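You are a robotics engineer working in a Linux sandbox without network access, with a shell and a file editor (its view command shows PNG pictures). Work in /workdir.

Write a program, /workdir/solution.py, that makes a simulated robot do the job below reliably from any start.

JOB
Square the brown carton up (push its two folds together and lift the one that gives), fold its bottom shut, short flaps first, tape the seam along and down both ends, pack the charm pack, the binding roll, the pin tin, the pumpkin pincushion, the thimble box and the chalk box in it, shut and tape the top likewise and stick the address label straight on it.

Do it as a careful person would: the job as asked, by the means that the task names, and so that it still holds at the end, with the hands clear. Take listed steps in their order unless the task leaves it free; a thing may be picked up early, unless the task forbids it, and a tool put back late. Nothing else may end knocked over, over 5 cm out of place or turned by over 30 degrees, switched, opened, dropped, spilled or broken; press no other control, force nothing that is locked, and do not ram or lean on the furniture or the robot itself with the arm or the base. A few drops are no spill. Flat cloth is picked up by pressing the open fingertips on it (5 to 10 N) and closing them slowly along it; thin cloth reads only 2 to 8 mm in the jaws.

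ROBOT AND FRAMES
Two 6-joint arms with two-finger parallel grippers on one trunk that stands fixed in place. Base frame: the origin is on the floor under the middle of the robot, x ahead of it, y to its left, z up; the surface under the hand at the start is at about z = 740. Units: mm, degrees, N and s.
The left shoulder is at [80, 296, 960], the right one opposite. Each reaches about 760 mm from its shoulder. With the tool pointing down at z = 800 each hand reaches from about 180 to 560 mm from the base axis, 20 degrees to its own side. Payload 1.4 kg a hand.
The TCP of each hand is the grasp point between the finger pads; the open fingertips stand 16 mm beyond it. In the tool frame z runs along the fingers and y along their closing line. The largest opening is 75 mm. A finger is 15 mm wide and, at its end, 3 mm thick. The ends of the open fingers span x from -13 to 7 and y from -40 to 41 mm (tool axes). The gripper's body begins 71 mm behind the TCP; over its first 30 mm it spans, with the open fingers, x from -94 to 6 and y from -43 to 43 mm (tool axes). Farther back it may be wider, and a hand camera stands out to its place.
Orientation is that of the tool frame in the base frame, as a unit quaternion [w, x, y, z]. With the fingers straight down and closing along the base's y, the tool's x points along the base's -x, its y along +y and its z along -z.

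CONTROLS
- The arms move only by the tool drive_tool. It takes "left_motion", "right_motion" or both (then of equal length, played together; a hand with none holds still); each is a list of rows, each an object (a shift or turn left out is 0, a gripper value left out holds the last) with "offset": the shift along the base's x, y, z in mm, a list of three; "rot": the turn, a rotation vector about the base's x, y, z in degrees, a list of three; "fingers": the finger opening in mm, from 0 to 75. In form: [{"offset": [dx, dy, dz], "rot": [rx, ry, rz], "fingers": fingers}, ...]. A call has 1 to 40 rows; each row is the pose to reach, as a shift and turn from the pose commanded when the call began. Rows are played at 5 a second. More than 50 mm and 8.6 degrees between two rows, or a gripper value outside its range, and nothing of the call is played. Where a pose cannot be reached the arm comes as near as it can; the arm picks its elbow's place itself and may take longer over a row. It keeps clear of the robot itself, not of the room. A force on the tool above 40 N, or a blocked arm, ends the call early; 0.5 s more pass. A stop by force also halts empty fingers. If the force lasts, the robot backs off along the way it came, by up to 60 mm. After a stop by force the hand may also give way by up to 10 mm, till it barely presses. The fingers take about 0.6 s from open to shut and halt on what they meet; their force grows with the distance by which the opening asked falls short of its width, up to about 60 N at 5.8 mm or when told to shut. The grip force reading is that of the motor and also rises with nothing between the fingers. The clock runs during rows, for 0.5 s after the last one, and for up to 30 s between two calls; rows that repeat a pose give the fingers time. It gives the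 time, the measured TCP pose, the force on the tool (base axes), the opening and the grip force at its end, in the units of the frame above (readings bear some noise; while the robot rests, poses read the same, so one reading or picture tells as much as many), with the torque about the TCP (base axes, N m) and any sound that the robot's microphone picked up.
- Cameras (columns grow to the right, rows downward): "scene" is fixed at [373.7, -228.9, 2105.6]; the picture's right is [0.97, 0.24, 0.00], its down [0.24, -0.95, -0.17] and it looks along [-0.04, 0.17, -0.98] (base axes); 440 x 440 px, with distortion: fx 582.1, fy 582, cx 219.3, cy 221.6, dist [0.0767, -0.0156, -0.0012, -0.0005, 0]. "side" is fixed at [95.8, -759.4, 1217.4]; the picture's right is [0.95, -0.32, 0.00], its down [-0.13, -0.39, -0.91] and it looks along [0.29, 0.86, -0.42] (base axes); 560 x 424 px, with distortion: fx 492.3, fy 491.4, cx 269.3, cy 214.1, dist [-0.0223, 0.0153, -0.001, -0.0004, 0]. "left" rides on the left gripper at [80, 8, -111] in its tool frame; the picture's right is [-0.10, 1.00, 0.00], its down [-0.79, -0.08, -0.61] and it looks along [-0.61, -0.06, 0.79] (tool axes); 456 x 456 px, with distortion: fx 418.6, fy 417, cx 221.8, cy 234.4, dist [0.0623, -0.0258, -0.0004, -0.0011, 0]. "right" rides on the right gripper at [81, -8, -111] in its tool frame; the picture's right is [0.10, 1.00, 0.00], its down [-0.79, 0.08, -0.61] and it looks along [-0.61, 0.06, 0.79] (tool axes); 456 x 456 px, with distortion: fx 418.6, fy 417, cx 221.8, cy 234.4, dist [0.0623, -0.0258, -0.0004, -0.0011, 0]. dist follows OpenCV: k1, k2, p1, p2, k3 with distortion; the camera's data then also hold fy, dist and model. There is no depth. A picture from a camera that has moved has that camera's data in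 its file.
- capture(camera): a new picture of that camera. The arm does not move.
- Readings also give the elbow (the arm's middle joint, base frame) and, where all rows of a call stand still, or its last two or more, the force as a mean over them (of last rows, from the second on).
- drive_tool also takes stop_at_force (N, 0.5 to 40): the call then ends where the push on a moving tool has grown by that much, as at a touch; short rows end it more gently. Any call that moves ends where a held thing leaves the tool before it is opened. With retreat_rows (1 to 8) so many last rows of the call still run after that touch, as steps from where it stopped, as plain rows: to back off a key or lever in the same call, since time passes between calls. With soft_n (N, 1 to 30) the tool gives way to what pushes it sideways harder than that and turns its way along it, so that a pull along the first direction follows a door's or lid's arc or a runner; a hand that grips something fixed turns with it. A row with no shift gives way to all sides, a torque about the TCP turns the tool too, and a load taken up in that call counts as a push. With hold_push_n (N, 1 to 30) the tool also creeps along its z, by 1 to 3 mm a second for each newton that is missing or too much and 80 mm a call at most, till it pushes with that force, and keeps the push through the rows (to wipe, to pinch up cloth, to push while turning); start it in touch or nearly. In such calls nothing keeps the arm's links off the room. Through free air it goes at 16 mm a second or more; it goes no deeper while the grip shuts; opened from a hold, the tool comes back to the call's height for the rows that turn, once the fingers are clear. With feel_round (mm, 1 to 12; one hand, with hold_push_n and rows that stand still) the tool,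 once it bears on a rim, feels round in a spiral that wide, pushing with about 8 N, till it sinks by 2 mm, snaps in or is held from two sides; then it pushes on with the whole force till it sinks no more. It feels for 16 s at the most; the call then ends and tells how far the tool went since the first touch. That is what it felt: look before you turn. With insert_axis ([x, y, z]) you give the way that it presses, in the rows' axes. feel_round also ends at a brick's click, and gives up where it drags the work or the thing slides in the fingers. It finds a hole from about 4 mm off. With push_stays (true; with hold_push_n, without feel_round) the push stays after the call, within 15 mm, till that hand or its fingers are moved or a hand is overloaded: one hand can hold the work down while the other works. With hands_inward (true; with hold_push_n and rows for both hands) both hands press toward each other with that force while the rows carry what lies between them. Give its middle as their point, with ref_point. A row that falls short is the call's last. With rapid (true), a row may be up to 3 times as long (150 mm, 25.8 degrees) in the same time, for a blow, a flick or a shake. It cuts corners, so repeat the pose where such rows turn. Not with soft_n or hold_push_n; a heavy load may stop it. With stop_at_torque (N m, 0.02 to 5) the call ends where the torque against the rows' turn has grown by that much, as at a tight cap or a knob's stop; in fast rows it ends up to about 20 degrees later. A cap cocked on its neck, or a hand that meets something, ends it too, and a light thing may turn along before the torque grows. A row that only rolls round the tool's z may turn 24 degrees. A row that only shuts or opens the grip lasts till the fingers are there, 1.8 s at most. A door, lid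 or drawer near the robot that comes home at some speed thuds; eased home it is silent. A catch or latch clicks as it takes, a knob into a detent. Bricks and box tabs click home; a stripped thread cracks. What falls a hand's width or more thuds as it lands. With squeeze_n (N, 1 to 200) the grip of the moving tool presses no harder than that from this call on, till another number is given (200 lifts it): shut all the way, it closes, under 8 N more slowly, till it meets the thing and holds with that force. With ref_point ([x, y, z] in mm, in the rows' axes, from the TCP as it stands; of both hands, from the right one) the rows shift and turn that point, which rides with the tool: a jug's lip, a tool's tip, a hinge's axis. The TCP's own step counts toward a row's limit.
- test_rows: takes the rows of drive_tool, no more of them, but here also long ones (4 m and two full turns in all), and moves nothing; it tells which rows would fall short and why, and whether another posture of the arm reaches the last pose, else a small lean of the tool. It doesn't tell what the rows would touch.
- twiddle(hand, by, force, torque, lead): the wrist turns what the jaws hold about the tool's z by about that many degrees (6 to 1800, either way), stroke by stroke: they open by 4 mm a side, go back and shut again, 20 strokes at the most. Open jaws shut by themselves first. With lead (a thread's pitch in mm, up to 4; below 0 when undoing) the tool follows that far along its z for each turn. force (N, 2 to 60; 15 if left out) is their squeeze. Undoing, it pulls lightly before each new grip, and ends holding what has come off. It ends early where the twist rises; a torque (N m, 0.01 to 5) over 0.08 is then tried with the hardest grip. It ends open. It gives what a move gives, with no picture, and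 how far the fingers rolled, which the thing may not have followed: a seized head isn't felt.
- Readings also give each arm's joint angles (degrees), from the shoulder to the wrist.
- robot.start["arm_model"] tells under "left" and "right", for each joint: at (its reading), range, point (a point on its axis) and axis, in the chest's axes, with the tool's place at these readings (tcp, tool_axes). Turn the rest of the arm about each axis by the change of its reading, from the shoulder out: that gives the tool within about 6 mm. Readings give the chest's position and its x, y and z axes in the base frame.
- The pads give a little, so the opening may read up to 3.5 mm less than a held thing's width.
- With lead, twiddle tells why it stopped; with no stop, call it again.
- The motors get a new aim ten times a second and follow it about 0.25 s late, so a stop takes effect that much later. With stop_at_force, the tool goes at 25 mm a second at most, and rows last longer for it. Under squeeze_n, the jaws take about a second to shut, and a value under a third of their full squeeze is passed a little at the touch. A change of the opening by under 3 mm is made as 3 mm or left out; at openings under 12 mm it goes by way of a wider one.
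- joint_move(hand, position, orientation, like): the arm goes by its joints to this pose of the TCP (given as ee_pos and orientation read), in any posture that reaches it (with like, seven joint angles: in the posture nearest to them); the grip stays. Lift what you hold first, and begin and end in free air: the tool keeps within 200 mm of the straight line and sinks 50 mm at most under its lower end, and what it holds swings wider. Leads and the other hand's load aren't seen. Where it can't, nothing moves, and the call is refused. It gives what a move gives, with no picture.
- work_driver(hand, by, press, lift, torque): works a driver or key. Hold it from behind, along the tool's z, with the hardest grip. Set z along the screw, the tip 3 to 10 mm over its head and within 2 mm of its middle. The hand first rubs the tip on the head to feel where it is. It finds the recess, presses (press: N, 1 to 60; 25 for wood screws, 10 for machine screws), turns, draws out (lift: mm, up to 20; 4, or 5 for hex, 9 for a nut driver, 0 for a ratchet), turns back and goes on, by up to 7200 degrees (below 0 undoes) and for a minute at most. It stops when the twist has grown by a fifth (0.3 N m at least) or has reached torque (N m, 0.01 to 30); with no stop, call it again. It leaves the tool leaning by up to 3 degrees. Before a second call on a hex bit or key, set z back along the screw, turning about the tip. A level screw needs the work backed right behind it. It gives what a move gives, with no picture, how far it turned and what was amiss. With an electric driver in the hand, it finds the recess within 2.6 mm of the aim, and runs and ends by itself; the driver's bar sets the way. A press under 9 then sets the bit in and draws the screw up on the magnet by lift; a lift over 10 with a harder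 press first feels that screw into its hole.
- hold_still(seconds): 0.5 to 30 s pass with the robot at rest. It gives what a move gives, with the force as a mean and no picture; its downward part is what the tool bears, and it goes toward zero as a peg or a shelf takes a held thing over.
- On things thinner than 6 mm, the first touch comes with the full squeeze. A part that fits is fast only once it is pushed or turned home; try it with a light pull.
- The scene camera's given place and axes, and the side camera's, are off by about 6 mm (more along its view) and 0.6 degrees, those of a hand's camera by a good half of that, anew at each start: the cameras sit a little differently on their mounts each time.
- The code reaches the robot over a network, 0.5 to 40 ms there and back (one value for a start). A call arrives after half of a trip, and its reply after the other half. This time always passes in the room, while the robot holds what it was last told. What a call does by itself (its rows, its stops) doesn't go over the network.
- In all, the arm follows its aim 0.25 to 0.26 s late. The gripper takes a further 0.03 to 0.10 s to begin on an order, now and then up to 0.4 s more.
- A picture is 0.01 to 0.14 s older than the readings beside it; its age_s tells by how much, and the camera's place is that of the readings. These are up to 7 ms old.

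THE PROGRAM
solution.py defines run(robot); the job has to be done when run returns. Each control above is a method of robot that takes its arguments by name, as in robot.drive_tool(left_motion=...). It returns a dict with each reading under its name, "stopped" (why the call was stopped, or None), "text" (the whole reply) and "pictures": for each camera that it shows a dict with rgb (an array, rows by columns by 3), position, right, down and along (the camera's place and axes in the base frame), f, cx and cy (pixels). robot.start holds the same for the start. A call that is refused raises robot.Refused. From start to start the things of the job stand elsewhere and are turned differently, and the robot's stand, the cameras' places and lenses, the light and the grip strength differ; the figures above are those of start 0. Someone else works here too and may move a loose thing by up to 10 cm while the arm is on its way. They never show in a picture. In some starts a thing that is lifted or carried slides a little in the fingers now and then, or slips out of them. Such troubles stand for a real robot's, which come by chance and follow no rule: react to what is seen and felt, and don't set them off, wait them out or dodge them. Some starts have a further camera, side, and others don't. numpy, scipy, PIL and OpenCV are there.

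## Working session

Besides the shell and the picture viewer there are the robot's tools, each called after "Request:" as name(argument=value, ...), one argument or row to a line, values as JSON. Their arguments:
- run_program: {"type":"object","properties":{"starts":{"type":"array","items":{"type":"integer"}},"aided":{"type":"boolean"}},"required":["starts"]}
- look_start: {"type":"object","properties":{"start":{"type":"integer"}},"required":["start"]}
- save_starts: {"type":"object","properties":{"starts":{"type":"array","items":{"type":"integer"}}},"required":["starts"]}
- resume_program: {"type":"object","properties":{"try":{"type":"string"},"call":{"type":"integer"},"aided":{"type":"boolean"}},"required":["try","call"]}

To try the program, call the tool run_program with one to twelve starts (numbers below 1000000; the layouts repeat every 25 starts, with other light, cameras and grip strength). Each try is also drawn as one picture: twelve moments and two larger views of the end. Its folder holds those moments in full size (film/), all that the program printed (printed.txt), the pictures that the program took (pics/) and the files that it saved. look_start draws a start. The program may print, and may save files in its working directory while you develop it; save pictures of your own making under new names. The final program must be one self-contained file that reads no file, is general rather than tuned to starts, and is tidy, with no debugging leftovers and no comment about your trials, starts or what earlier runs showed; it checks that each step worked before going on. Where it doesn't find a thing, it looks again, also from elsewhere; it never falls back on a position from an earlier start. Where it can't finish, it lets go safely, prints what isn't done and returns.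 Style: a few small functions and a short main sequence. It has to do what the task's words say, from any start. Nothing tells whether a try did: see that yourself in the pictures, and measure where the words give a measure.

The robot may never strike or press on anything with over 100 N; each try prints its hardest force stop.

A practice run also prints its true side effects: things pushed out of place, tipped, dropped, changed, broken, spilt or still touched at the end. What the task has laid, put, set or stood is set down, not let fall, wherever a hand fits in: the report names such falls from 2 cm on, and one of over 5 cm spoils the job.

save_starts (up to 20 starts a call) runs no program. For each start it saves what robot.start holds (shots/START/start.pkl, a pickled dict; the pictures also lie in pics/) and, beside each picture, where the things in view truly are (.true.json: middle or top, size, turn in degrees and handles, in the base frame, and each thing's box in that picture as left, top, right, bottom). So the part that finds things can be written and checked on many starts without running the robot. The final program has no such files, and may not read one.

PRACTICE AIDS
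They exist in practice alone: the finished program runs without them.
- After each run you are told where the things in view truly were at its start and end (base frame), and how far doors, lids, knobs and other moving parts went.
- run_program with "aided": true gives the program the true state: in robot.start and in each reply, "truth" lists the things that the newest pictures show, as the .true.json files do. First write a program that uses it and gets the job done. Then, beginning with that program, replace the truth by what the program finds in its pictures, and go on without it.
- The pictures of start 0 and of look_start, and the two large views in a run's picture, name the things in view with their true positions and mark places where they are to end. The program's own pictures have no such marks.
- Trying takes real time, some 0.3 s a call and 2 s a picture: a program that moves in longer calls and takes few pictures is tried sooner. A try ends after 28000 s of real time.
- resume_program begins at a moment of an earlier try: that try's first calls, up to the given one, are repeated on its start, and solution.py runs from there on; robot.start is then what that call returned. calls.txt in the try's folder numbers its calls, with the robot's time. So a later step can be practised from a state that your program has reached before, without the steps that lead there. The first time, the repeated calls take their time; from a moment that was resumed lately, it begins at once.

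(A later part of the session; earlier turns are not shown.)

```bash
cd /workdir && cat src/sight.py src/things.py
```

```text
# ---------------------------------------------------------------- pictures

def disc(radius):
    return cv2.getStructuringElement(cv2.MORPH_ELLIPSE, (2 * radius + 1,) * 2)


class View:
    """A picture, with where its camera and the arms stood."""

    def __init__(self, g, name):
        g.note(g.robot.capture(camera=name))
        picture = g.reply["pictures"][name]
        self.name, self.rgb = name, np.asarray(picture["rgb"], np.uint8)
        self.lens = np.array([[picture["f"], 0, picture["cx"]], [0, picture.get("fy", picture["f"]), picture["cy"]], [0, 0, 1]])
        self.dist = np.array(picture.get("dist", np.zeros(5)), float)
        axes_given = Rotation.from_matrix(np.column_stack([picture[k] for k in ("right", "down", "along")]))
        self.mount = (g.arms[name].read.inv() if name in SIDE else Pose()) * Pose(picture["position"], axes_given.as_matrix())
        self.stood = {hand: (arm.q, arm.width) for hand, arm in g.arms.items()}
        self.place(g)
        self.mask(g)

    def place(self, g):
        """Puts the camera where it truly is."""
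        arm = g.arms.get(self.name)
        carrier, errors = (arm.true(self.stood[arm.name][0]), arm.errors[9:]) if arm else (Pose(), g.errors)
        self.pose = carrier * Pose(self.mount.p + errors[:3], rotmat(errors[3:]) @ self.mount.R)

    def mask(self, g):
        """Marks the pixels that the robot leaves in sight and that have the table behind them."""
        free = np.ones(self.rgb.shape[:2], np.uint8)
        if g.table is not None:
            rays = (self.rays(np.dstack(np.indices(free.shape)[::-1])) @ self.pose.R.T).reshape(*free.shape, 3)
            ground = self.pose.p + rays * (TABLE - self.pose.p[2]) / np.minimum(rays[..., 2:], -0.01)
            free = cv2.remap(g.table, np.float32((ground - GRID[0, 0])[..., 1::-1] / 4), None, cv2.INTER_NEAREST)
        for hand, (q, width) in self.stood.items():
            points, radii = arm_balls(g.arms[hand], g.arms[hand].true(q), width)
            for pixel, radius, depth in zip(self.pixels(points), radii, (points - self.pose.p) @ self.pose.R[:, 2]):
                if depth > radius + 25:
                    spare = 4 if hand == self.name else 15
                    cv2.circle(free, pixel.astype(int), int(self.lens[0, 0] * (radius + spare) / depth), 0, -1)
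        self.free = free > 0
        if self.name in SIDE:
            self.free[int(0.84 * len(free)):] = False

    def pixels(self, points):
        p = (np.asarray(points, float) - self.pose.p) @ self.pose.R
        xy = np.clip(p[..., :2] / np.maximum(p[..., 2:], 1), -20, 20)
        r = np.minimum((xy * xy).sum(-1, keepdims=True), 1)
        k1, k2, p1, p2, k3 = self.dist
        xy = xy * (1 + r * (k1 + r * (k2 + r * k3)) + 2 * xy @ vec([p2], [p1])) + r * vec(p2, p1)
        return xy * self.lens.diagonal()[:2] + self.lens[:2, 2]

    def rays(self, pixels):
        """Directions through pixels, in the camera's axes."""
        xy = cv2.undistortPoints(np.asarray(pixels, float).reshape(-1, 1, 2), self.lens, self.dist).reshape(-1, 2)
        rays = np.column_stack([xy, np.ones(len(xy))])
        return rays / np.linalg.norm(rays, axis=1, keepdims=True)

    def colours(self):
        """For each pixel the logarithms of red and of blue over green, and of brightness, less those of the table."""
        light = np.log(cv2.GaussianBlur(self.rgb.astype(np.float32), (0, 0), 0.6) + 2)
        colours = np.dstack([light[..., ::2] - light[..., 1:2], light[..., 1]])
        table = vec(-0.13, -0.34, 4.6)
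        green = colours[(np.abs(colours - table) < (0.1, 0.15, 0.9)).all(2)]
        return colours - np.float32(np.median(green, 0) if len(green) > 2000 else table)

    def outline(self, solids, spare=0):
        """The pixels that convex solids cover, and so many more round them."""
        covered = np.zeros(self.free.shape, np.uint8)
        for solid in solids:
            cv2.fillConvexPoly(covered, cv2.convexHull(np.int32(self.pixels(solid) * 16)), 1, shift=4)
        return cv2.dilate(covered, disc(spare)) > 0

    def sample(self, image, points):
        """What an image laid over this picture holds at a grid of points."""
        return cv2.remap(image.astype(np.float32), self.pixels(points).astype(np.float32), None, cv2.INTER_LINEAR)

    def shows(self, points, hidden, spare=1):
        """Which of a grid of points are in sight past the robot and some solids."""
        return self.sample(self.free & ~self.outline(hidden, spare), points)


def look(g, point, hands=SIDE, turn=0, distance=380):
    """Pictures of a point from above and from the hands, each from its own side or from so many degrees further round."""
    views = []
    for hand in hands:
        arm, other = g.arms[hand], g.arms[OTHER[hand]]
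        surroundings = g.blocks(), (), arm_balls(other, other.pose, other.width)
        sight = vec(-sin(27), 0, cos(27))
        wanted = rotmat((heading(point - shoulder(hand)) + turn - 12 * SIDE[hand]) * Z) @ vec(cos(48), 0, -sin(48))

        def rate(pose):
            yield 25 - 20 * norm(pose.R @ sight - wanted) - norm(joints(hand, pose)[0] - arm.motors) / 40
            yield room(arm, pose, 75, *surroundings)

        options = [Pose(point - R @ (distance * sight + (80, 0, -111)), R) for R in attitudes(hand, point, (20, 35, 50, 65, 80))]
        travel(g, hand, best(options, rate)[0])
        g.robot.hold_still(seconds=0.5)
        views.append(View(g, hand))
    return [View(g, "scene")] + views


def like(colour, tolerance):
    """A tone: it rates colours from 1 near this one down to -1 beyond the tolerance."""
    def tone(colours):
        return np.clip(2.5 * (1 - np.linalg.norm((colours - np.float32(colour)) / np.float32(tolerance), axis=2)), -1, 1)
    return tone


GRID = np.dstack([*np.mgrid[100:1000:4.0, -900:500:4.0], np.full((225, 350), TABLE)])  # the table's plane


def spot(views, tone, shape, height, yaws, hidden=(), within=True):
    """Where on the table a shape stands out best in a tone, as x, y and yaw, and how well, up to 1."""
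    total, count = -0.3, 0.3
    for view in views:
        shown = view.shows(GRID + height * Z, hidden)
        total, count = total + shown * tone(view.sample(view.colours, GRID + height * Z)), count + shown
    ratings = []
    for yaw in yaws:
        stamp = np.zeros((111, 111), np.float32)
        for solid in shape((0, 0, yaw)):
            cv2.fillConvexPoly(stamp, cv2.convexHull(np.int32(solid[:, 1::-1] / 4 + 55.5)), 1)
        ring = cv2.dilate(stamp, disc(4)) - cv2.dilate(stamp, disc(1))
        ratings.append(np.where(within, cv2.filter2D(total / count, -1, stamp / stamp.sum() - ring / ring.sum()) / 2, -1))
    k, i, j = np.unravel_index(np.argmax(ratings), np.shape(ratings))
    return vec(*GRID[i, j, :2], yaws[k]), ratings[k][i, j]


class Pane:
    """The part of a picture round some solids, as a tone at an even scale."""

    def __init__(self, view, tone, solids, hidden, margin, grain):
        points = np.concatenate(solids)
        size = max(100, (points.mean(0) - view.pose.p) @ view.pose.R[:, 2]) / view.lens[0, 0]
        pixels, end = view.pixels(points), np.array(view.free.shape[::-1])
        self.low = np.clip(pixels.min(0) - margin / size, 0, end - 4).astype(int)
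        high = np.clip(pixels.max(0) + margin / size, self.low + 4, end).astype(int)
        self.view, self.zoom = view, size / grain
        tones = (tone(view.colours) * (view.free & ~view.outline(hidden, 1)))[self.low[1]:high[1], self.low[0]:high[0]]
        self.tones = cv2.resize(np.float32(tones), None, fx=self.zoom, fy=self.zoom)

    def cover(self, solids):
        covered = np.zeros(self.tones.shape, np.uint8)
        for corners in np.int32(((self.view.pixels(solids) - self.low + 0.5) * self.zoom - 0.5) * 16):
            cv2.fillConvexPoly(covered, cv2.convexHull(corners), 1, shift=4)
        return covered

    def score(self, solids):
        covered = self.cover(solids)
        return cv2.mean(self.tones, covered)[0] * cv2.countNonZero(covered)

    def sides(self, solids):
        """The sum and the count of the tones seen just inside an outline, and of those just outside it."""
        covered = self.cover(solids)
        bands = [self.tones[band] for band in (covered > cv2.erode(covered, disc(5)), covered < cv2.dilate(covered, disc(5)))]
        return np.array([(band.sum(), np.count_nonzero(band)) for band in bands])


def fit(views, tone, shape, start, spread, hidden=(), grain=1.0):
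    """The numbers near start with which a shape's outline best covers a tone, and its contrast there, up to 1."""
    start, spread = np.array(start, float), np.array(spread, float)
    panes = [Pane(view, tone, shape(start), hidden, 25 + 3 * spread[0], grain) for view in views]
    panes = sorted(panes, key=lambda pane: -pane.sides(shape(start))[1, 1] / max(pane.zoom, 1))[:4]
    rng, middle, scatter = np.random.default_rng(0), np.zeros(len(start)), np.eye(len(start))
    for _ in range(10 + 3 * np.count_nonzero(spread)):
        steps = rng.multivariate_normal(0 * middle, scatter, 24)
        scores = [sum(pane.score(solids) for pane in panes) - 5 * x @ x for x in middle + steps for solids in [shape(start + x * spread)]]
        steps = steps[np.argsort(scores)[-6:]]
        middle, scatter = middle + steps.mean(0), 0.6 * scatter + 0.4 * steps.T @ steps / 6
    numbers = start + middle * spread
    sums, counts = sum(pane.sides(shape(numbers)) for pane in panes).T
    return numbers, sums / (counts + 50) @ (0.5, -0.5)


# ---------------------------------------------------------------- calibration

SURVEY = {
    "left": ((-25, 0, 135, 70, 40, 5), (10, 30, 85, 80, 35, 25), (30, -25, 150, 10, 75, 95), (20, 10, 80, 65, 80, 80),
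             (40, -20, 105, 75, 100, 25), (25, 5, 130, -15, 90, -100), (45, -10, 150, -10, 125, -95), (25, 30, 60, 80, 95, -90)),
    "right": ((0, 30, 95, 75, 40, 40), (-25, -5, 135, 35, 35, 65), (10, -15, 125, 30, 100, 95), (50, -25, 110, 75, 95, 60),
              (30, 20, 115, 15, 145, -80), (20, 0, 145, -20, 130, -95), (30, -20, 130, 30, 85, -80), (-20, 25, 60, 70, 75, -100))}


def features(view):
    """Rays to the distinct spots of a picture, and their descriptors."""
    grey = cv2.cvtColor(view.rgb, cv2.COLOR_RGB2GRAY)
    sift = cv2.SIFT_create(contrastThreshold=0.012 * grey.mean() / 100)
    spots, codes = sift.detectAndCompute(grey, view.free.astype(np.uint8))
    if len(spots) < 3:
        return np.tile(Z, (3, 1)), np.zeros((3, 128))
    return view.rays(np.array([s.pt for s in spots]) - 0.25), np.sqrt(codes / codes.sum(1, keepdims=True))


def matches(views):
    """For each spot seen in two pictures, the numbers of both and its ray in each."""
    found = []
    for (i, (rays, codes)), (j, (others, theirs)) in itertools.combinations(enumerate(map(features, views)), 2):
        apart = cdist(codes, theirs)
        nearest, (first, second) = apart.argmin(1), np.sort(apart, 1)[:, :2].T
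        good = np.flatnonzero((first < np.minimum(0.75 * second, 0.5)) & (apart.argmin(0)[nearest] == np.arange(len(codes))))
        found += [((i, j), (rays[k], others[nearest[k]])) for k in good if len(good) >= 4]
    if len(found) < 50:
        raise Failed("the cameras show too little to calibrate the arms")
    return [np.array(column) for column in zip(*found)]


def calibrate(g, views, pairs, touches=()):
    """Finds the errors of arms and cameras that make matching rays meet and put the touches on the table."""
    numbers, rays = pairs
    spread = np.array(([0.7] * 3 + [3] * 3 + [15] * 3 + [3] * 3 + [0.3] * 3) * 2 + [6] * 3 + [0.5] * 3)

    def misses(errors):
        g.left.errors, g.right.errors, g.errors = np.split(errors, [15, 30])
        for view in views:
            view.place(g)
        p, R = (np.array(a)[numbers] for a in zip(*((v.pose.p, v.pose.R) for v in views)))
        d = np.einsum("nkij,nkj->nki", R, rays)
        normals = np.cross(p[:, 1:] - p[:, :1], d)
        heights = [lowest(arm.true(q), 0) - TABLE for arm, q in touches]
        return np.append(420 * (normals[:, 0] * d[:, 1]).sum(1) / np.linalg.norm(normals, axis=(1, 2)), heights)

    errors = np.concatenate([g.left.errors, g.right.errors, g.errors])
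    for scale in (2, 1, 1) if touches else (40, 40, 20, 20, 10, 10, 5, 5, 3, 2, 2, 1, 1):
        miss = misses(errors)
        slopes = np.column_stack([(misses(errors + step) - miss) / 0.01 for step in 0.01 * np.eye(36)])
        weights = np.where(np.arange(len(miss)) < len(rays), (scale + miss ** 2 / scale) ** -2, 1)
        errors = errors - np.linalg.solve(slopes.T * weights @ slopes + np.diag(spread ** -2), slopes.T * weights @ miss + errors / spread ** 2)
    agreeing = (np.abs(misses(errors)) < 1).sum()
    for view in views:
        view.mask(g)
    for arm in g.arms.values():
        arm.goal = arm.true(joints(arm.name, arm.aim)[0])
    return agreeing


def survey(g):
    """Pictures from above and from many postures of both arms."""
    g.play({hand: [(arm.pose + 40 * Z, 0 * Z), (PARK[hand], 0 * Z)] for hand, arm in g.arms.items()}, dict(left=75, right=75))
    views = [View(g, "scene")]
    for postures in zip(*SURVEY.values()):
        g.play({hand: [(forward(hand, q)[0], 0 * Z)] * 3 for hand, q in zip(SURVEY, postures)})
        views += [View(g, hand) for hand in SIDE]
    return views


# ---------------------------------------------------------------- the things on the table

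BROWN = like((0.37, -0.2, 0), (0.17, 0.19, 9))
RED = like((1.1, 0.1, 0), (0.62, 0.3, 9))
SLATE = like((0.11, 0.3, -0.8), (0.13, 0.22, 1.0))
WHITE = like((0.17, 0.17, 0.65), (0.17, 0.25, 0.7))
PALETTE = dict(table=(0, 0.02, -0.1), teal=(-0.36, 0.06, -0.1), green=(0, -0.45, -0.3), grey=(0.12, 0.23, -0.1),
               white=(0.19, 0.13, 0.5), tan=(0.28, -0.14, 0), purple=(0.46, 0.58, -0.8), pink=(0.5, 0.11, 0),
               orange=(0.66, -0.46, -0.2), red=(1.15, 0.14, -0.9))
REACH = np.any([np.linalg.norm((GRID - shoulder(hand))[..., :2], axis=2) < 800 for hand in SIDE], axis=0)
ROUND = np.array([(cos(a), sin(a), z) for z in (-1, 1) for a in range(0, 360, 30)])
SQUARE = np.tile(CUBE, (3, 1))
PLUMP = np.array([(r * cos(a), r * sin(a), z) for r, z in ((0.65, -1), (1, -0.5), (1, 0.25), (0.6, 0.85)) for a in range(0, 360, 30)])
GOODS = {  # form, size, and the percentages of its colours
    "pumpkin pincushion": (PLUMP, (51, 51, 32), dict(orange=92, green=4, tan=4)),
    "chalk box": (CUBE, (66, 42, 20), dict(white=54, pink=23, red=23)),
    "thimble box": (CUBE, (36, 36, 32), dict(purple=40, white=38, grey=14, table=8)),
    "binding roll": (ROUND, (52, 52, 38), dict(green=44, tan=40, table=13, white=3)),
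    "charm pack": (CUBE, (55, 55, 24), dict(tan=48, grey=31, white=21)),
    "pin tin": (ROUND, (50, 50, 21), dict(white=48, table=21, grey=19, teal=12))}


def placed(numbers):
    """The frame on the table at an x, a y and a yaw."""
    return upright((*numbers[:2], TABLE), numbers[2])


def part(form, centre, size):
    return form * np.array(size) / 2 + centre


def rigid(*parts):
    """The shape of a thing that is made of these convex parts."""
    return lambda numbers: placed(numbers) * np.array(parts)


FLAT = rigid(part(CUBE, (0, 70, 3), (242, 200, 6)), part(CUBE, (0, -70, 10), (242, 200, 5)), part(CUBE, (0, 0, 4), (234, 338, 6)))
GUN = rigid(part(SQUARE, (-90.5, -17, 29), (127, 22, 30)), part(ROUND, (34, 10, 54), (72, 72, 2)))
LABEL = rigid(part(CUBE, (0, 0, 75), (90, 56, 0.4)))


def gun_blocks(gun):
    return [Block(gun * Pose(p), size) for p, size in (((-90, -17, 22), (128, 24, 44)), ((34, 10, 29), (108, 80, 58)),
                                                       ((34, 10, 29), (80, 108, 58)), ((117, -22, 28), (76, 82, 56)))]


def solids(blocks):
    return [block.corners for block in blocks]


def filled(colours):
    """The tone of anything but bare table, with each edge halfway up its blur."""
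    apart = np.linalg.norm((colours - np.float32((0, 0.01, -0.1))) / np.float32((0.085, 0.16, 1.6)), axis=2)
    tones = np.clip(2.5 * (apart / np.maximum(1, 0.42 * cv2.dilate(apart, disc(3))) - 1), -1, 1)
    return cv2.morphologyEx(tones, cv2.MORPH_CLOSE, disc(2))


def likeness(views, mix, height, radius, hidden):
    """For each place on the table, how well the colours round it match a mix, up to 1."""
    shares = 1e-3
    for view in views:
        colours = view.sample(view.colours, GRID + height * Z).reshape(-1, 3)
        nearest = cdist(colours, list(PALETTE.values()), "sqeuclidean", w=(1, 1, 0.02)).argmin(1).reshape(GRID.shape[:2])
        shares = shares + np.eye(len(PALETTE))[nearest] * view.shows(GRID + height * Z, hidden)[..., None]
    shares = np.abs(cv2.filter2D(shares, -1, disc(radius // 4)))
    return np.sqrt(shares / shares.sum(2, keepdims=True)) @ np.sqrt([mix.get(colour, 0) / 100 for colour in PALETTE])


def map_table(g, views):
    """Notes where the table is, and as clutter whatever else stands on it; what is large and white is a leaning board."""
    bare, white, seen = False, False, False
    for view in views:
        bare |= view.sample(view.free & (filled(view.colours) < 0), GRID) > 0.5
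        white |= view.sample(view.free & (WHITE(view.colours) > 0), GRID) > 0.5
        seen |= view.shows(GRID, solids(g.blocks("clutter") + BODY[2:3]), 4) > 0.99
    wide = cv2.morphologyEx(np.uint8(bare), cv2.MORPH_OPEN, disc(2))
    _, numbers, stats, _ = cv2.connectedComponentsWithStats(wide)
    g.table = cv2.fillConvexPoly(0 * wide, cv2.convexHull(cv2.findNonZero(wide * (stats[numbers, 4] > 500))), 1)
    lumps = cv2.morphologyEx((seen & ~bare) * cv2.erode(g.table, disc(2)), cv2.MORPH_OPEN, disc(2))
    _, numbers, stats, _ = cv2.connectedComponentsWithStats(lumps)
    boards = lumps * (np.bincount(numbers.ravel(), white.ravel()) > 500 + 0.5 * stats[:, 4])[numbers]
    heights = np.where(boards, np.minimum(np.cumsum(boards, 0) // 8 + 1, 5) * 56, 40 * lumps)
    g.things["clutter"] = []
    for height in np.unique(heights)[1:]:
        level = cv2.morphologyEx(np.uint8(heights == height), cv2.MORPH_OPEN, disc(2))
        for contour in cv2.findContours(level, cv2.RETR_EXTERNAL, cv2.CHAIN_APPROX_SIMPLE)[0]:
            centre, size, yaw = cv2.minAreaRect(np.float32(GRID[contour[..., 1], contour[..., 0], :2]))
            g.things["clutter"].append(Block(placed((*centre, yaw)) + height / 2 * Z, (*size, height)))


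def find(g, views, name, tone, shape, height, yaws, within=True):
    """The x, y and yaw of a thing, or None if the pictures do not show it."""
    hidden = solids(g.blocks(name, "clutter"))
    numbers, rating = spot(views, tone, shape, height, yaws, hidden, g.table & REACH & within)
    numbers, contrast = fit(views, tone, shape, numbers, (6, 6, 8 * (len(yaws) > 1)), hidden, 0.6)
    log(name, numbers, "%.2f %.2f" % (rating, contrast))
    return numbers if rating > 0.2 and contrast > 0.15 else None


def find_flat(g, views):
    """The frame of the flat carton, with y toward the fold where its short panel lies on top."""
    numbers = find(g, views, "carton", BROWN, FLAT, 8, range(-90, 90, 6))
    if numbers is not None:
        slots = np.array([[(x, y + d, 10) for x in (-105, -85, -65, 65, 85, 105) for y in (30, -30)] for d in range(-6, 7)])
        darkest = views[0].sample(views[0].colours[..., 2], placed(numbers) * slots).min(0).reshape(-1, 2).mean(0)
        flat = placed(numbers + 180 * Z * darkest.argmin())
        g.things["carton"] = [Block(flat * Pose(6 * Z), (242, 340, 12))]
        return flat


def find_gun(g, views):
    """The frame of the tape gun, with x from its handle to its roller."""
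    numbers = find(g, views, "gun", RED, GUN, 48, range(0, 360, 8))
    if numbers is not None:
        g.things["gun"] = gun_blocks(placed(numbers))
        return placed(numbers)


def find_label(g, views):
    """The frame under the label, with x from its free end onto the feeder."""
    likely = likeness(views, dict(grey=50, white=50), 75, 50, solids(g.blocks("label", "clutter"))) > 0.75
    numbers = find(g, views, "label", WHITE, LABEL, 75, range(0, 180, 8), likely)
    if numbers is not None:
        ends = placed(numbers) * np.array([[(x, y, 75) for x in (70, -70)] for y in range(-50, 51, 10)])
        label = placed(numbers + 180 * Z * sum(view.sample(SLATE(view.colours) * view.free, ends).sum(0) for view in views).argmax())
        g.things["label"] = [Block(label * Pose((37.5, 0, 38)), (118, 120, 76)), Block(label * Pose(75 * Z), (90, 56, 2))]
        return label


def find_good(g, views, name):
    """The frame under one of the goods."""
    form, size, mix = GOODS[name]
    likely = likeness(views, mix, 16, 26, solids(g.blocks(*GOODS, "clutter"))) * (g.table & REACH)
    yaws = range(0, 180, 10) if form is CUBE else (0,)
    numbers = find(g, views, name, filled, rigid(part(form, size[2] / 2 * Z, size)), size[2] / 2, yaws, likely > max(0.85, likely.max() - 0.03))
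    if numbers is not None:
        g.things[name] = [Block(placed(numbers) * Pose(size[2] / 2 * Z), size)]
        return placed(numbers)


FINDERS = dict(carton=find_flat, gun=find_gun, label=find_label, **{name: functools.partial(find_good, name=name) for name in GOODS})


def take_stock(g, views):
    """Notes the frames of all things, with None for those that the pictures do not show."""
    map_table(g, views)
    g.frames = {name: finder(g, views) for name, finder in FINDERS.items()}
    map_table(g, views)


def locate(g, name, hands=SIDE):
    """Looks for a thing where it was last seen, then from other sides and all over the table; gives its frame."""
    table = GRID[g.table & REACH > 0]
    last = table.mean(0) if g.frames[name] is None else g.frames[name].p
    views = []
    for point, turn in [(last, 0), (last, 40), *((vec(table[:, 0].min() + 200, y, TABLE), 0) for y in (200, -100, -400))]:
        views += look(g, point, SIDE if views else hands, turn)
        frame = FINDERS[name](g, views)
        if frame is not None:
            g.frames[name] = frame
            return frame
    raise Failed(f"the {name} is not to be seen")


def on_table(g, points):
    i, j = np.int32((points - GRID[0, 0])[:, :2].T / 4 + 0.5)
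    return g.table[i.clip(0, len(GRID) - 1), j.clip(0, GRID.shape[1] - 1)].all()


def clearance(g, *but, brink=0):
    """For each place, the mm to the nearest thing, or to so far beyond the table's edge."""
    free = cv2.dilate(g.table, disc(brink // 4))
    for solid in solids(g.blocks(*but)):
        cv2.fillConvexPoly(free, cv2.convexHull(np.int32((solid - GRID[0, 0])[:, 1::-1] / 4 + 0.5)), 0)
    return 4 * cv2.distanceTransform(free, cv2.DIST_L2, 5)


def touch_table(g, hand):
    """Sets a hand's fingertips on a free place of the table; gives the arm and its joint angles there."""
    arm, away = g.arms[hand], GRID - shoulder(hand)
    handy = np.minimum(clearance(g), 60) - np.abs(np.linalg.norm(away, axis=2) - 450) / 6 - np.abs(GRID[..., 1]) / 20
    place = GRID.reshape(-1, 3)[handy.argmax()]
    pose, _ = best((tip(place, R) for R in attitudes(hand, place, (10, 25, 40))), lambda p: [room(arm, p, 0, g.blocks())])
    travel(g, hand, pose + 60 * Z, 0)
    g.move(**{hand: pose + 20 * Z})
    hanging = arm.lag[2]
    for depth in range(-10, 40, 5):
        g.move(speed=25, **{hand: pose + -depth * Z})
        if arm.lag[2] < hanging - 12:
            touch = arm, arm.q
            g.move(**{hand: pose + 100 * Z})
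            travel(g, hand, PARK[hand], 75)
            return touch
    raise Failed(f"the {hand} hand does not feel the table")


def get_ready(g):
    """Calibrates the arms and the cameras, and finds the things."""
    views = survey(g)
    pairs = matches(views)
    calibrate(g, views, pairs)
    take_stock(g, views)
    g.play({hand: [(PARK[hand], 0 * Z)] for hand in SIDE})
    calibrate(g, views, pairs, [touch_table(g, hand) for hand in SIDE])
    take_stock(g, views)
```

```bash
cd /workdir && cat src/dev.py mk dry.py mock.py exp/c2.py
```

```text
import pickle, re, base64, io, time, zlib
np.set_printoptions(precision=1, suppress=True, linewidth=200)
RESUME = None
class DEV:
    n = 0; g = None; T = {}; views = []; said = []; f = None
def log(*a):
    print(re.sub(r'\[ +', '[', re.sub(' +', ' ', ' '.join('%.1f' % x if isinstance(x, float) else str(x) for x in a))), file=DEV.f, flush=True)
class _Pk(pickle.Pickler):
    def persistent_id(s, o):
        if type(o).__name__ in ('Pose', 'Block', 'View', 'Carton', 'Good', 'Floor', 'Arm', 'Spot') and not isinstance(o, type): return (type(o).__name__, dict(o.__dict__))
class _Up(pickle.Unpickler):
    def persistent_load(s, i):
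        o = globals()[i[0]].__new__(globals()[i[0]]); o.__dict__.update(i[1]); return o
def dumps(o): b = io.BytesIO(); _Pk(b).dump(o); return b.getvalue()
def loads(b): return _Up(io.BytesIO(b)).load()
def keep(g):
    pickle.dump((DEV.n, zlib.compress(dumps(({h: dict(a.__dict__) for h, a in g.arms.items()}, {k: v for k, v in g.__dict__.items() if k not in ('robot', 'arms', 'left', 'right', 'reply', 'views')})))), DEV.st); DEV.st.flush()
class Taped:
    def __init__(s, robot): s.r = robot
    def __getattr__(s, k):
        f = getattr(s.r, k)
        if k in ('start', 'Refused'): return f
        def call(**kw):
            keep(DEV.g) if DEV.g else 0
            r = f(**kw); DEV.n += 1
            DEV.last = {t['name']: t for t in r.get('truth', [])} if k == 'capture' else {}; DEV.T.update(DEV.last); DEV.seen = {n: (t, i) for n, (t, i) in getattr(DEV, 'seen', {}).items() if i > DEV.n - 7}; DEV.seen.update({n: (t, DEV.n) for n, t in DEV.last.items()}); DEV.fresh = {n: t for n, (t, i) in DEV.seen.items()}
            odd = [l for l in r['text'].split('\n') if not l.startswith(('t:', 'left_', 'right_', 'chest', 'left joints', 'right joints', 'taken', 'truth', 'stops so'))]
            if odd or r['stopped']: log('  #%d' % DEV.n, k, r['stopped'], odd)
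            return r
        return call
_rig, _view = Rig.__init__, View.__init__
def _rig2(g, robot):
    DEV.f = open('log.txt', 'w'); DEV.st = open('states.bin', 'wb'); DEV.vf = open('views.bin', 'wb')
    _rig(g, Taped(robot)); DEV.g = g
    if RESUME:
        DEV.n = RESUME[0]
        arms, rest = loads(zlib.decompress(base64.b64decode(RESUME[1])))
        for h, d in arms.items(): g.arms[h].__dict__.update(d)
        g.__dict__.update(rest)
def _view2(v, g, name):
    _view(v, g, name); v.truth = DEV.last; v.n = DEV.n
    pickle.dump(dumps(v), DEV.vf); DEV.vf.flush()
Rig.__init__, View.__init__ = _rig2, _view2
def side(g):
    if 'side' in g.robot.start['pictures'] or RESUME:
        try: g.robot.capture(camera='side')
        except g.robot.Refused: pass
def state(g, tag='', pic=False, show=('brown carton',)):
    if pic: side(g)
    o = []
    for n, t in sorted(DEV.T.items()):
        if 'now' in t: o.append(''.join(w[0] for w in n.split()[2:]).upper()[:2] + '=%d' % t['now'])
        elif n in show: o.append('%s%s y%d t%d' % (n.split()[-1], np.array(t['centre'], int), t['yaw'], t['tilt']))
    a = ' | '.join('%s %s e%s F%s w%.0f' % (h[0], np.round(m.pose * m.point).astype(int), np.round(-m.lag).astype(int), np.round(m.force).astype(int), m.width) for h, m in g.arms.items() if m.goal.gap(PARK[h])[0] > 30)
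    log('#%d' % DEV.n, tag, a, ' '.join(x for x in o if x not in DEV.said and not x.endswith(('=0', '=1')))); DEV.said = o
def _off(c):
    m = c.rim * (-51 * Z); W = [t['centre'] for n, t in DEV.fresh.items() if n == 'brown carton' or n.endswith('wall')]
    B = np.array([b.pose.p for b in c.blocks()[::3]]); e = [B[cdist([w], B).argmin()] - w for w in W]
    t = DEV.fresh.get('brown carton'); y = heading(c.rim.R[:, 1])
    return '%s yaw %.0f err %s %s' % (np.round(m), y - 90, np.mean(e, 0) if e else '', '%.1f' % wrap(y - t['yaw'], 180) if t else '')
DEV.off = _off; DEV.fresh = {}
#!/usr/bin/env python3
# mk files... [@run:call]   (dev build);  mk final
import sys,pickle,base64,glob,os,py_compile,re
os.chdir('/workdir')
fs=[a for a in sys.argv[1:] if a[0]!='@' and a!='final']
core=[f'src/{n}.py' for n in 'base plan sight things carton tape goods main'.split() if os.path.exists(f'src/{n}.py')]
if 'final' in sys.argv:
    s=''.join(l for f in core for l in open(f) if not re.match(r'\s*(log|state|side)\(',l))
else: s=''.join(open(f).read() for f in core+['src/dev.py']+fs)
for a in sys.argv[1:]:
    if a[0]=='@':
        r,c,*k=a[1:].split(':'); d=glob.glob(f'runs/{r}*')[0] if '_' not in r else f'runs/{r.replace("_","_start")}'; f=open(d+'/states.bin','rb'); S={}
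        try:
            while 1: n,b=pickle.load(f); S[n]=b
        except EOFError: pass
        s+='\nRESUME = (%s, %r)\n'%(c,base64.b64encode(S[int((k or [c])[0])])); print(d)
open('solution.py','w').write(s); py_compile.compile('solution.py',doraise=True)
# dry run of exp steps on synthetic layouts: python3 dry.py 'code' layouts...
exec(open('/workdir/mock.py').read())
import traceback, multiprocessing
def log(*a):
    if a and not str(a[0]).startswith(('#','  #')): OUT.append(re.sub(r'\[ +','[',re.sub(r' +',' ',' '.join('%.0f'%x if isinstance(x,float) else str(x) for x in a))))
def fit(views,tone,shape,start,spread,hidden=(),grain=1): shape(start); return np.array(start,float),1.
def state(*a,**k): pass
View.mask=lambda v,g:0
_check=check
def check(c,t):
    if not c and ('room' in t or 'no hand' in t): _check(c,t)
def _finder(name,g,views):
    f=g.frames[name]
    if name=='carton': g.things[name]=[Block(f*Pose(6*Z),(242,340,12))]
    if name=='gun': g.things[name]=gun_blocks(f)
    if name in GOODS: z=GOODS[name][1]; g.things[name]=[Block(f*Pose(z[2]/2*Z),z)]
    return f
FINDERS={n:functools.partial(_finder,n) for n in FINDERS}
if 'make_room' not in globals():
    def make_room(g,f): log('ROOM')
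if os.path.exists('dry_extra.py'): exec(open('dry_extra.py').read())
def one(s):
    global OUT,PICS
    OUT=[]; PICS=[]; g,F,m=layout(s); g.frames=F; m.noisy=1; t0=time.time()
    try: exec(sys.argv[1],globals(),dict(g=g,F=F,s=s))
    except Failed as e: OUT.append('FAILED %s in %s'%(e,[f.name for f in traceback.extract_tb(e.__traceback__)][2:])); PICS.append(draw(g,s))
    except Exception: OUT.append(traceback.format_exc()[-700:])
    return '%d: %s (%ds, %d calls, %d pics, cpu %d)'%(s,'; '.join(OUT),m.t,m.calls,m.shots,time.time()-t0),PICS
ims=[]
for o,p in multiprocessing.Pool(2).imap(one,[int(a) for a in sys.argv[2:]] or range(25)): print(o,flush=True); ims+=p
if ims: montage(ims,4,gamma=1)
# kinematic stand-in for the robot: follows the rows exactly, stops at the table
exec(open('/workdir/off.py').read())
class Mock:
    class Refused(Exception): pass
    def __init__(s,n):
        s.start=pickle.load(open(f'/workdir/shots/{n%25}/start.pkl','rb')); s.t=0; s.calls=0; s.shots=0
        s.aim={h:Pose(s.start[h+'_ee_pos'],Rotation.from_quat(np.roll(s.start[h+'_orientation'],-1)).as_matrix()) for h in SIDE}; s.w={h:75. for h in SIDE}
        s.mount={h:s.aim[h].inv()*Pose(p['position'],np.column_stack([p[k] for k in('right','down','along')])) for h in SIDE for p in[s.start['pictures'][h]]}
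    def reply(s):
        r=dict(t=s.t,stopped=None,text='t: \nheard: rip, snap' if getattr(s,'noisy',0) else 't:',pictures={}); s.calls+=1
        for h,a in s.aim.items():
            a=a+Z*max(0,TABLE-lowest(DEV.g.arms[h].true(joints(h,a)[0]),0)) if DEV.g else a
            r.update({h+'_ee_pos':a.p,h+'_orientation':np.roll(Rotation.from_matrix(a.R).as_quat(),1),h+'_wrist_force':[0,0,0],h+'_gripper_width':s.w[h]})
        return r
    def drive_tool(s,**k):
        n={len(k[h+'_motion']) for h in SIDE if h+'_motion' in k}; assert len(n)==1 and 1<=max(n)<=40,n; s.t+=.5+.2*max(n)
        for h in SIDE:
            a=s.aim[h]
            for row in k.get(h+'_motion',[]):
                b=Pose(a.p+row['offset'],rotmat(row['rot'])@a.R); d=b.gap(s.aim[h]); assert d[0]<50 and d[1]<8.6,d
                s.aim[h]=b; s.w[h]=row.get('fingers',s.w[h]); assert 0<=s.w[h]<=75
        return s.reply()
    def joint_move(s,**k): return s.reply()
    def hold_still(s,seconds): s.t+=seconds; return s.reply()
    def capture(s,camera):
        r=s.reply(); p=dict(s.start['pictures'][camera]); s.shots+=1
        if camera in SIDE: c=s.aim[camera]*s.mount[camera]; p.update(position=c.p,right=c.R[:,0],down=c.R[:,1],along=c.R[:,2])
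        r['pictures']={camera:p}; return r
def layout(s):
    os.makedirs('/tmp/m%d'%os.getpid(),exist_ok=True); os.chdir('/tmp/m%d'%os.getpid()); DEV.g=None; DEV.n=0; m=Mock(s); g=Rig(m); os.chdir('/workdir')
    d=pickle.load(open('v/layouts.pkl','rb'))[s]; e,l=d.pop('edge'); F={n:placed(v) for n,v in d.items()}
    g.table=np.uint8((GRID[...,0]>e)&(GRID[...,1]<l)&(GRID[...,0]<e+700))
    g.things={n:[Block(F[n]*Pose(z[2]/2*Z),z)] for n,(_,z,_) in GOODS.items()}
    g.things.update(carton=[Block(F['carton']*Pose(6*Z),(242,340,12))],gun=gun_blocks(F['gun']),label=[Block(F['label']*Pose((37.5,0,38)),(118,120,76)),Block(F['label']*Pose(75*Z),(90,56,2))],
      clutter=[Block(Pose((e+436+32*k,l-490,TABLE+28*(k+1))),(32,420,56*(k+1))) for k in range(5)]+[Block(Pose((e+204,l-945,TABLE+20)),(290,170,40))])
    g.play({h:[(PARK[h],0*Z)] for h in SIDE}); return g,F,m
def draw(g,tag='',arms=True,r=3.4):
    im=np.full((int(760/r),int(1150/r),3),40,'uint8'); P=lambda p:np.int32((vec(400,860)-np.asarray(p)[...,1::-1])/r)
    cv2.fillConvexPoly(im,cv2.convexHull(P(GRID[g.table>0])),(70,100,70))
    for n,bs in g.things.items():
        for b in bs: cv2.polylines(im,[cv2.convexHull(P(b.corners))],1,dict(clutter=(150,150,150),gun=(255,60,60),carton=(255,170,60),label=(255,255,255)).get(n,(255,255,0)))
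    for h,a in g.arms.items():
        cv2.circle(im,P(shoulder(h)),5,(0,200,255),-1)
        if arms:
            for p,k in zip(*arm_balls(a,a.pose,a.width)): cv2.circle(im,P(p),int(k/r),(0,200,255) if h=='left' else (200,120,255))
    cv2.putText(im,str(tag),(2,14),0,.5,(255,255,255)); return im
def run(robot):
    g = Rig(robot); g.frames = get_ready(g)
    log(g.left.errors); log(g.right.errors); log(g.errors); keep(g)
```

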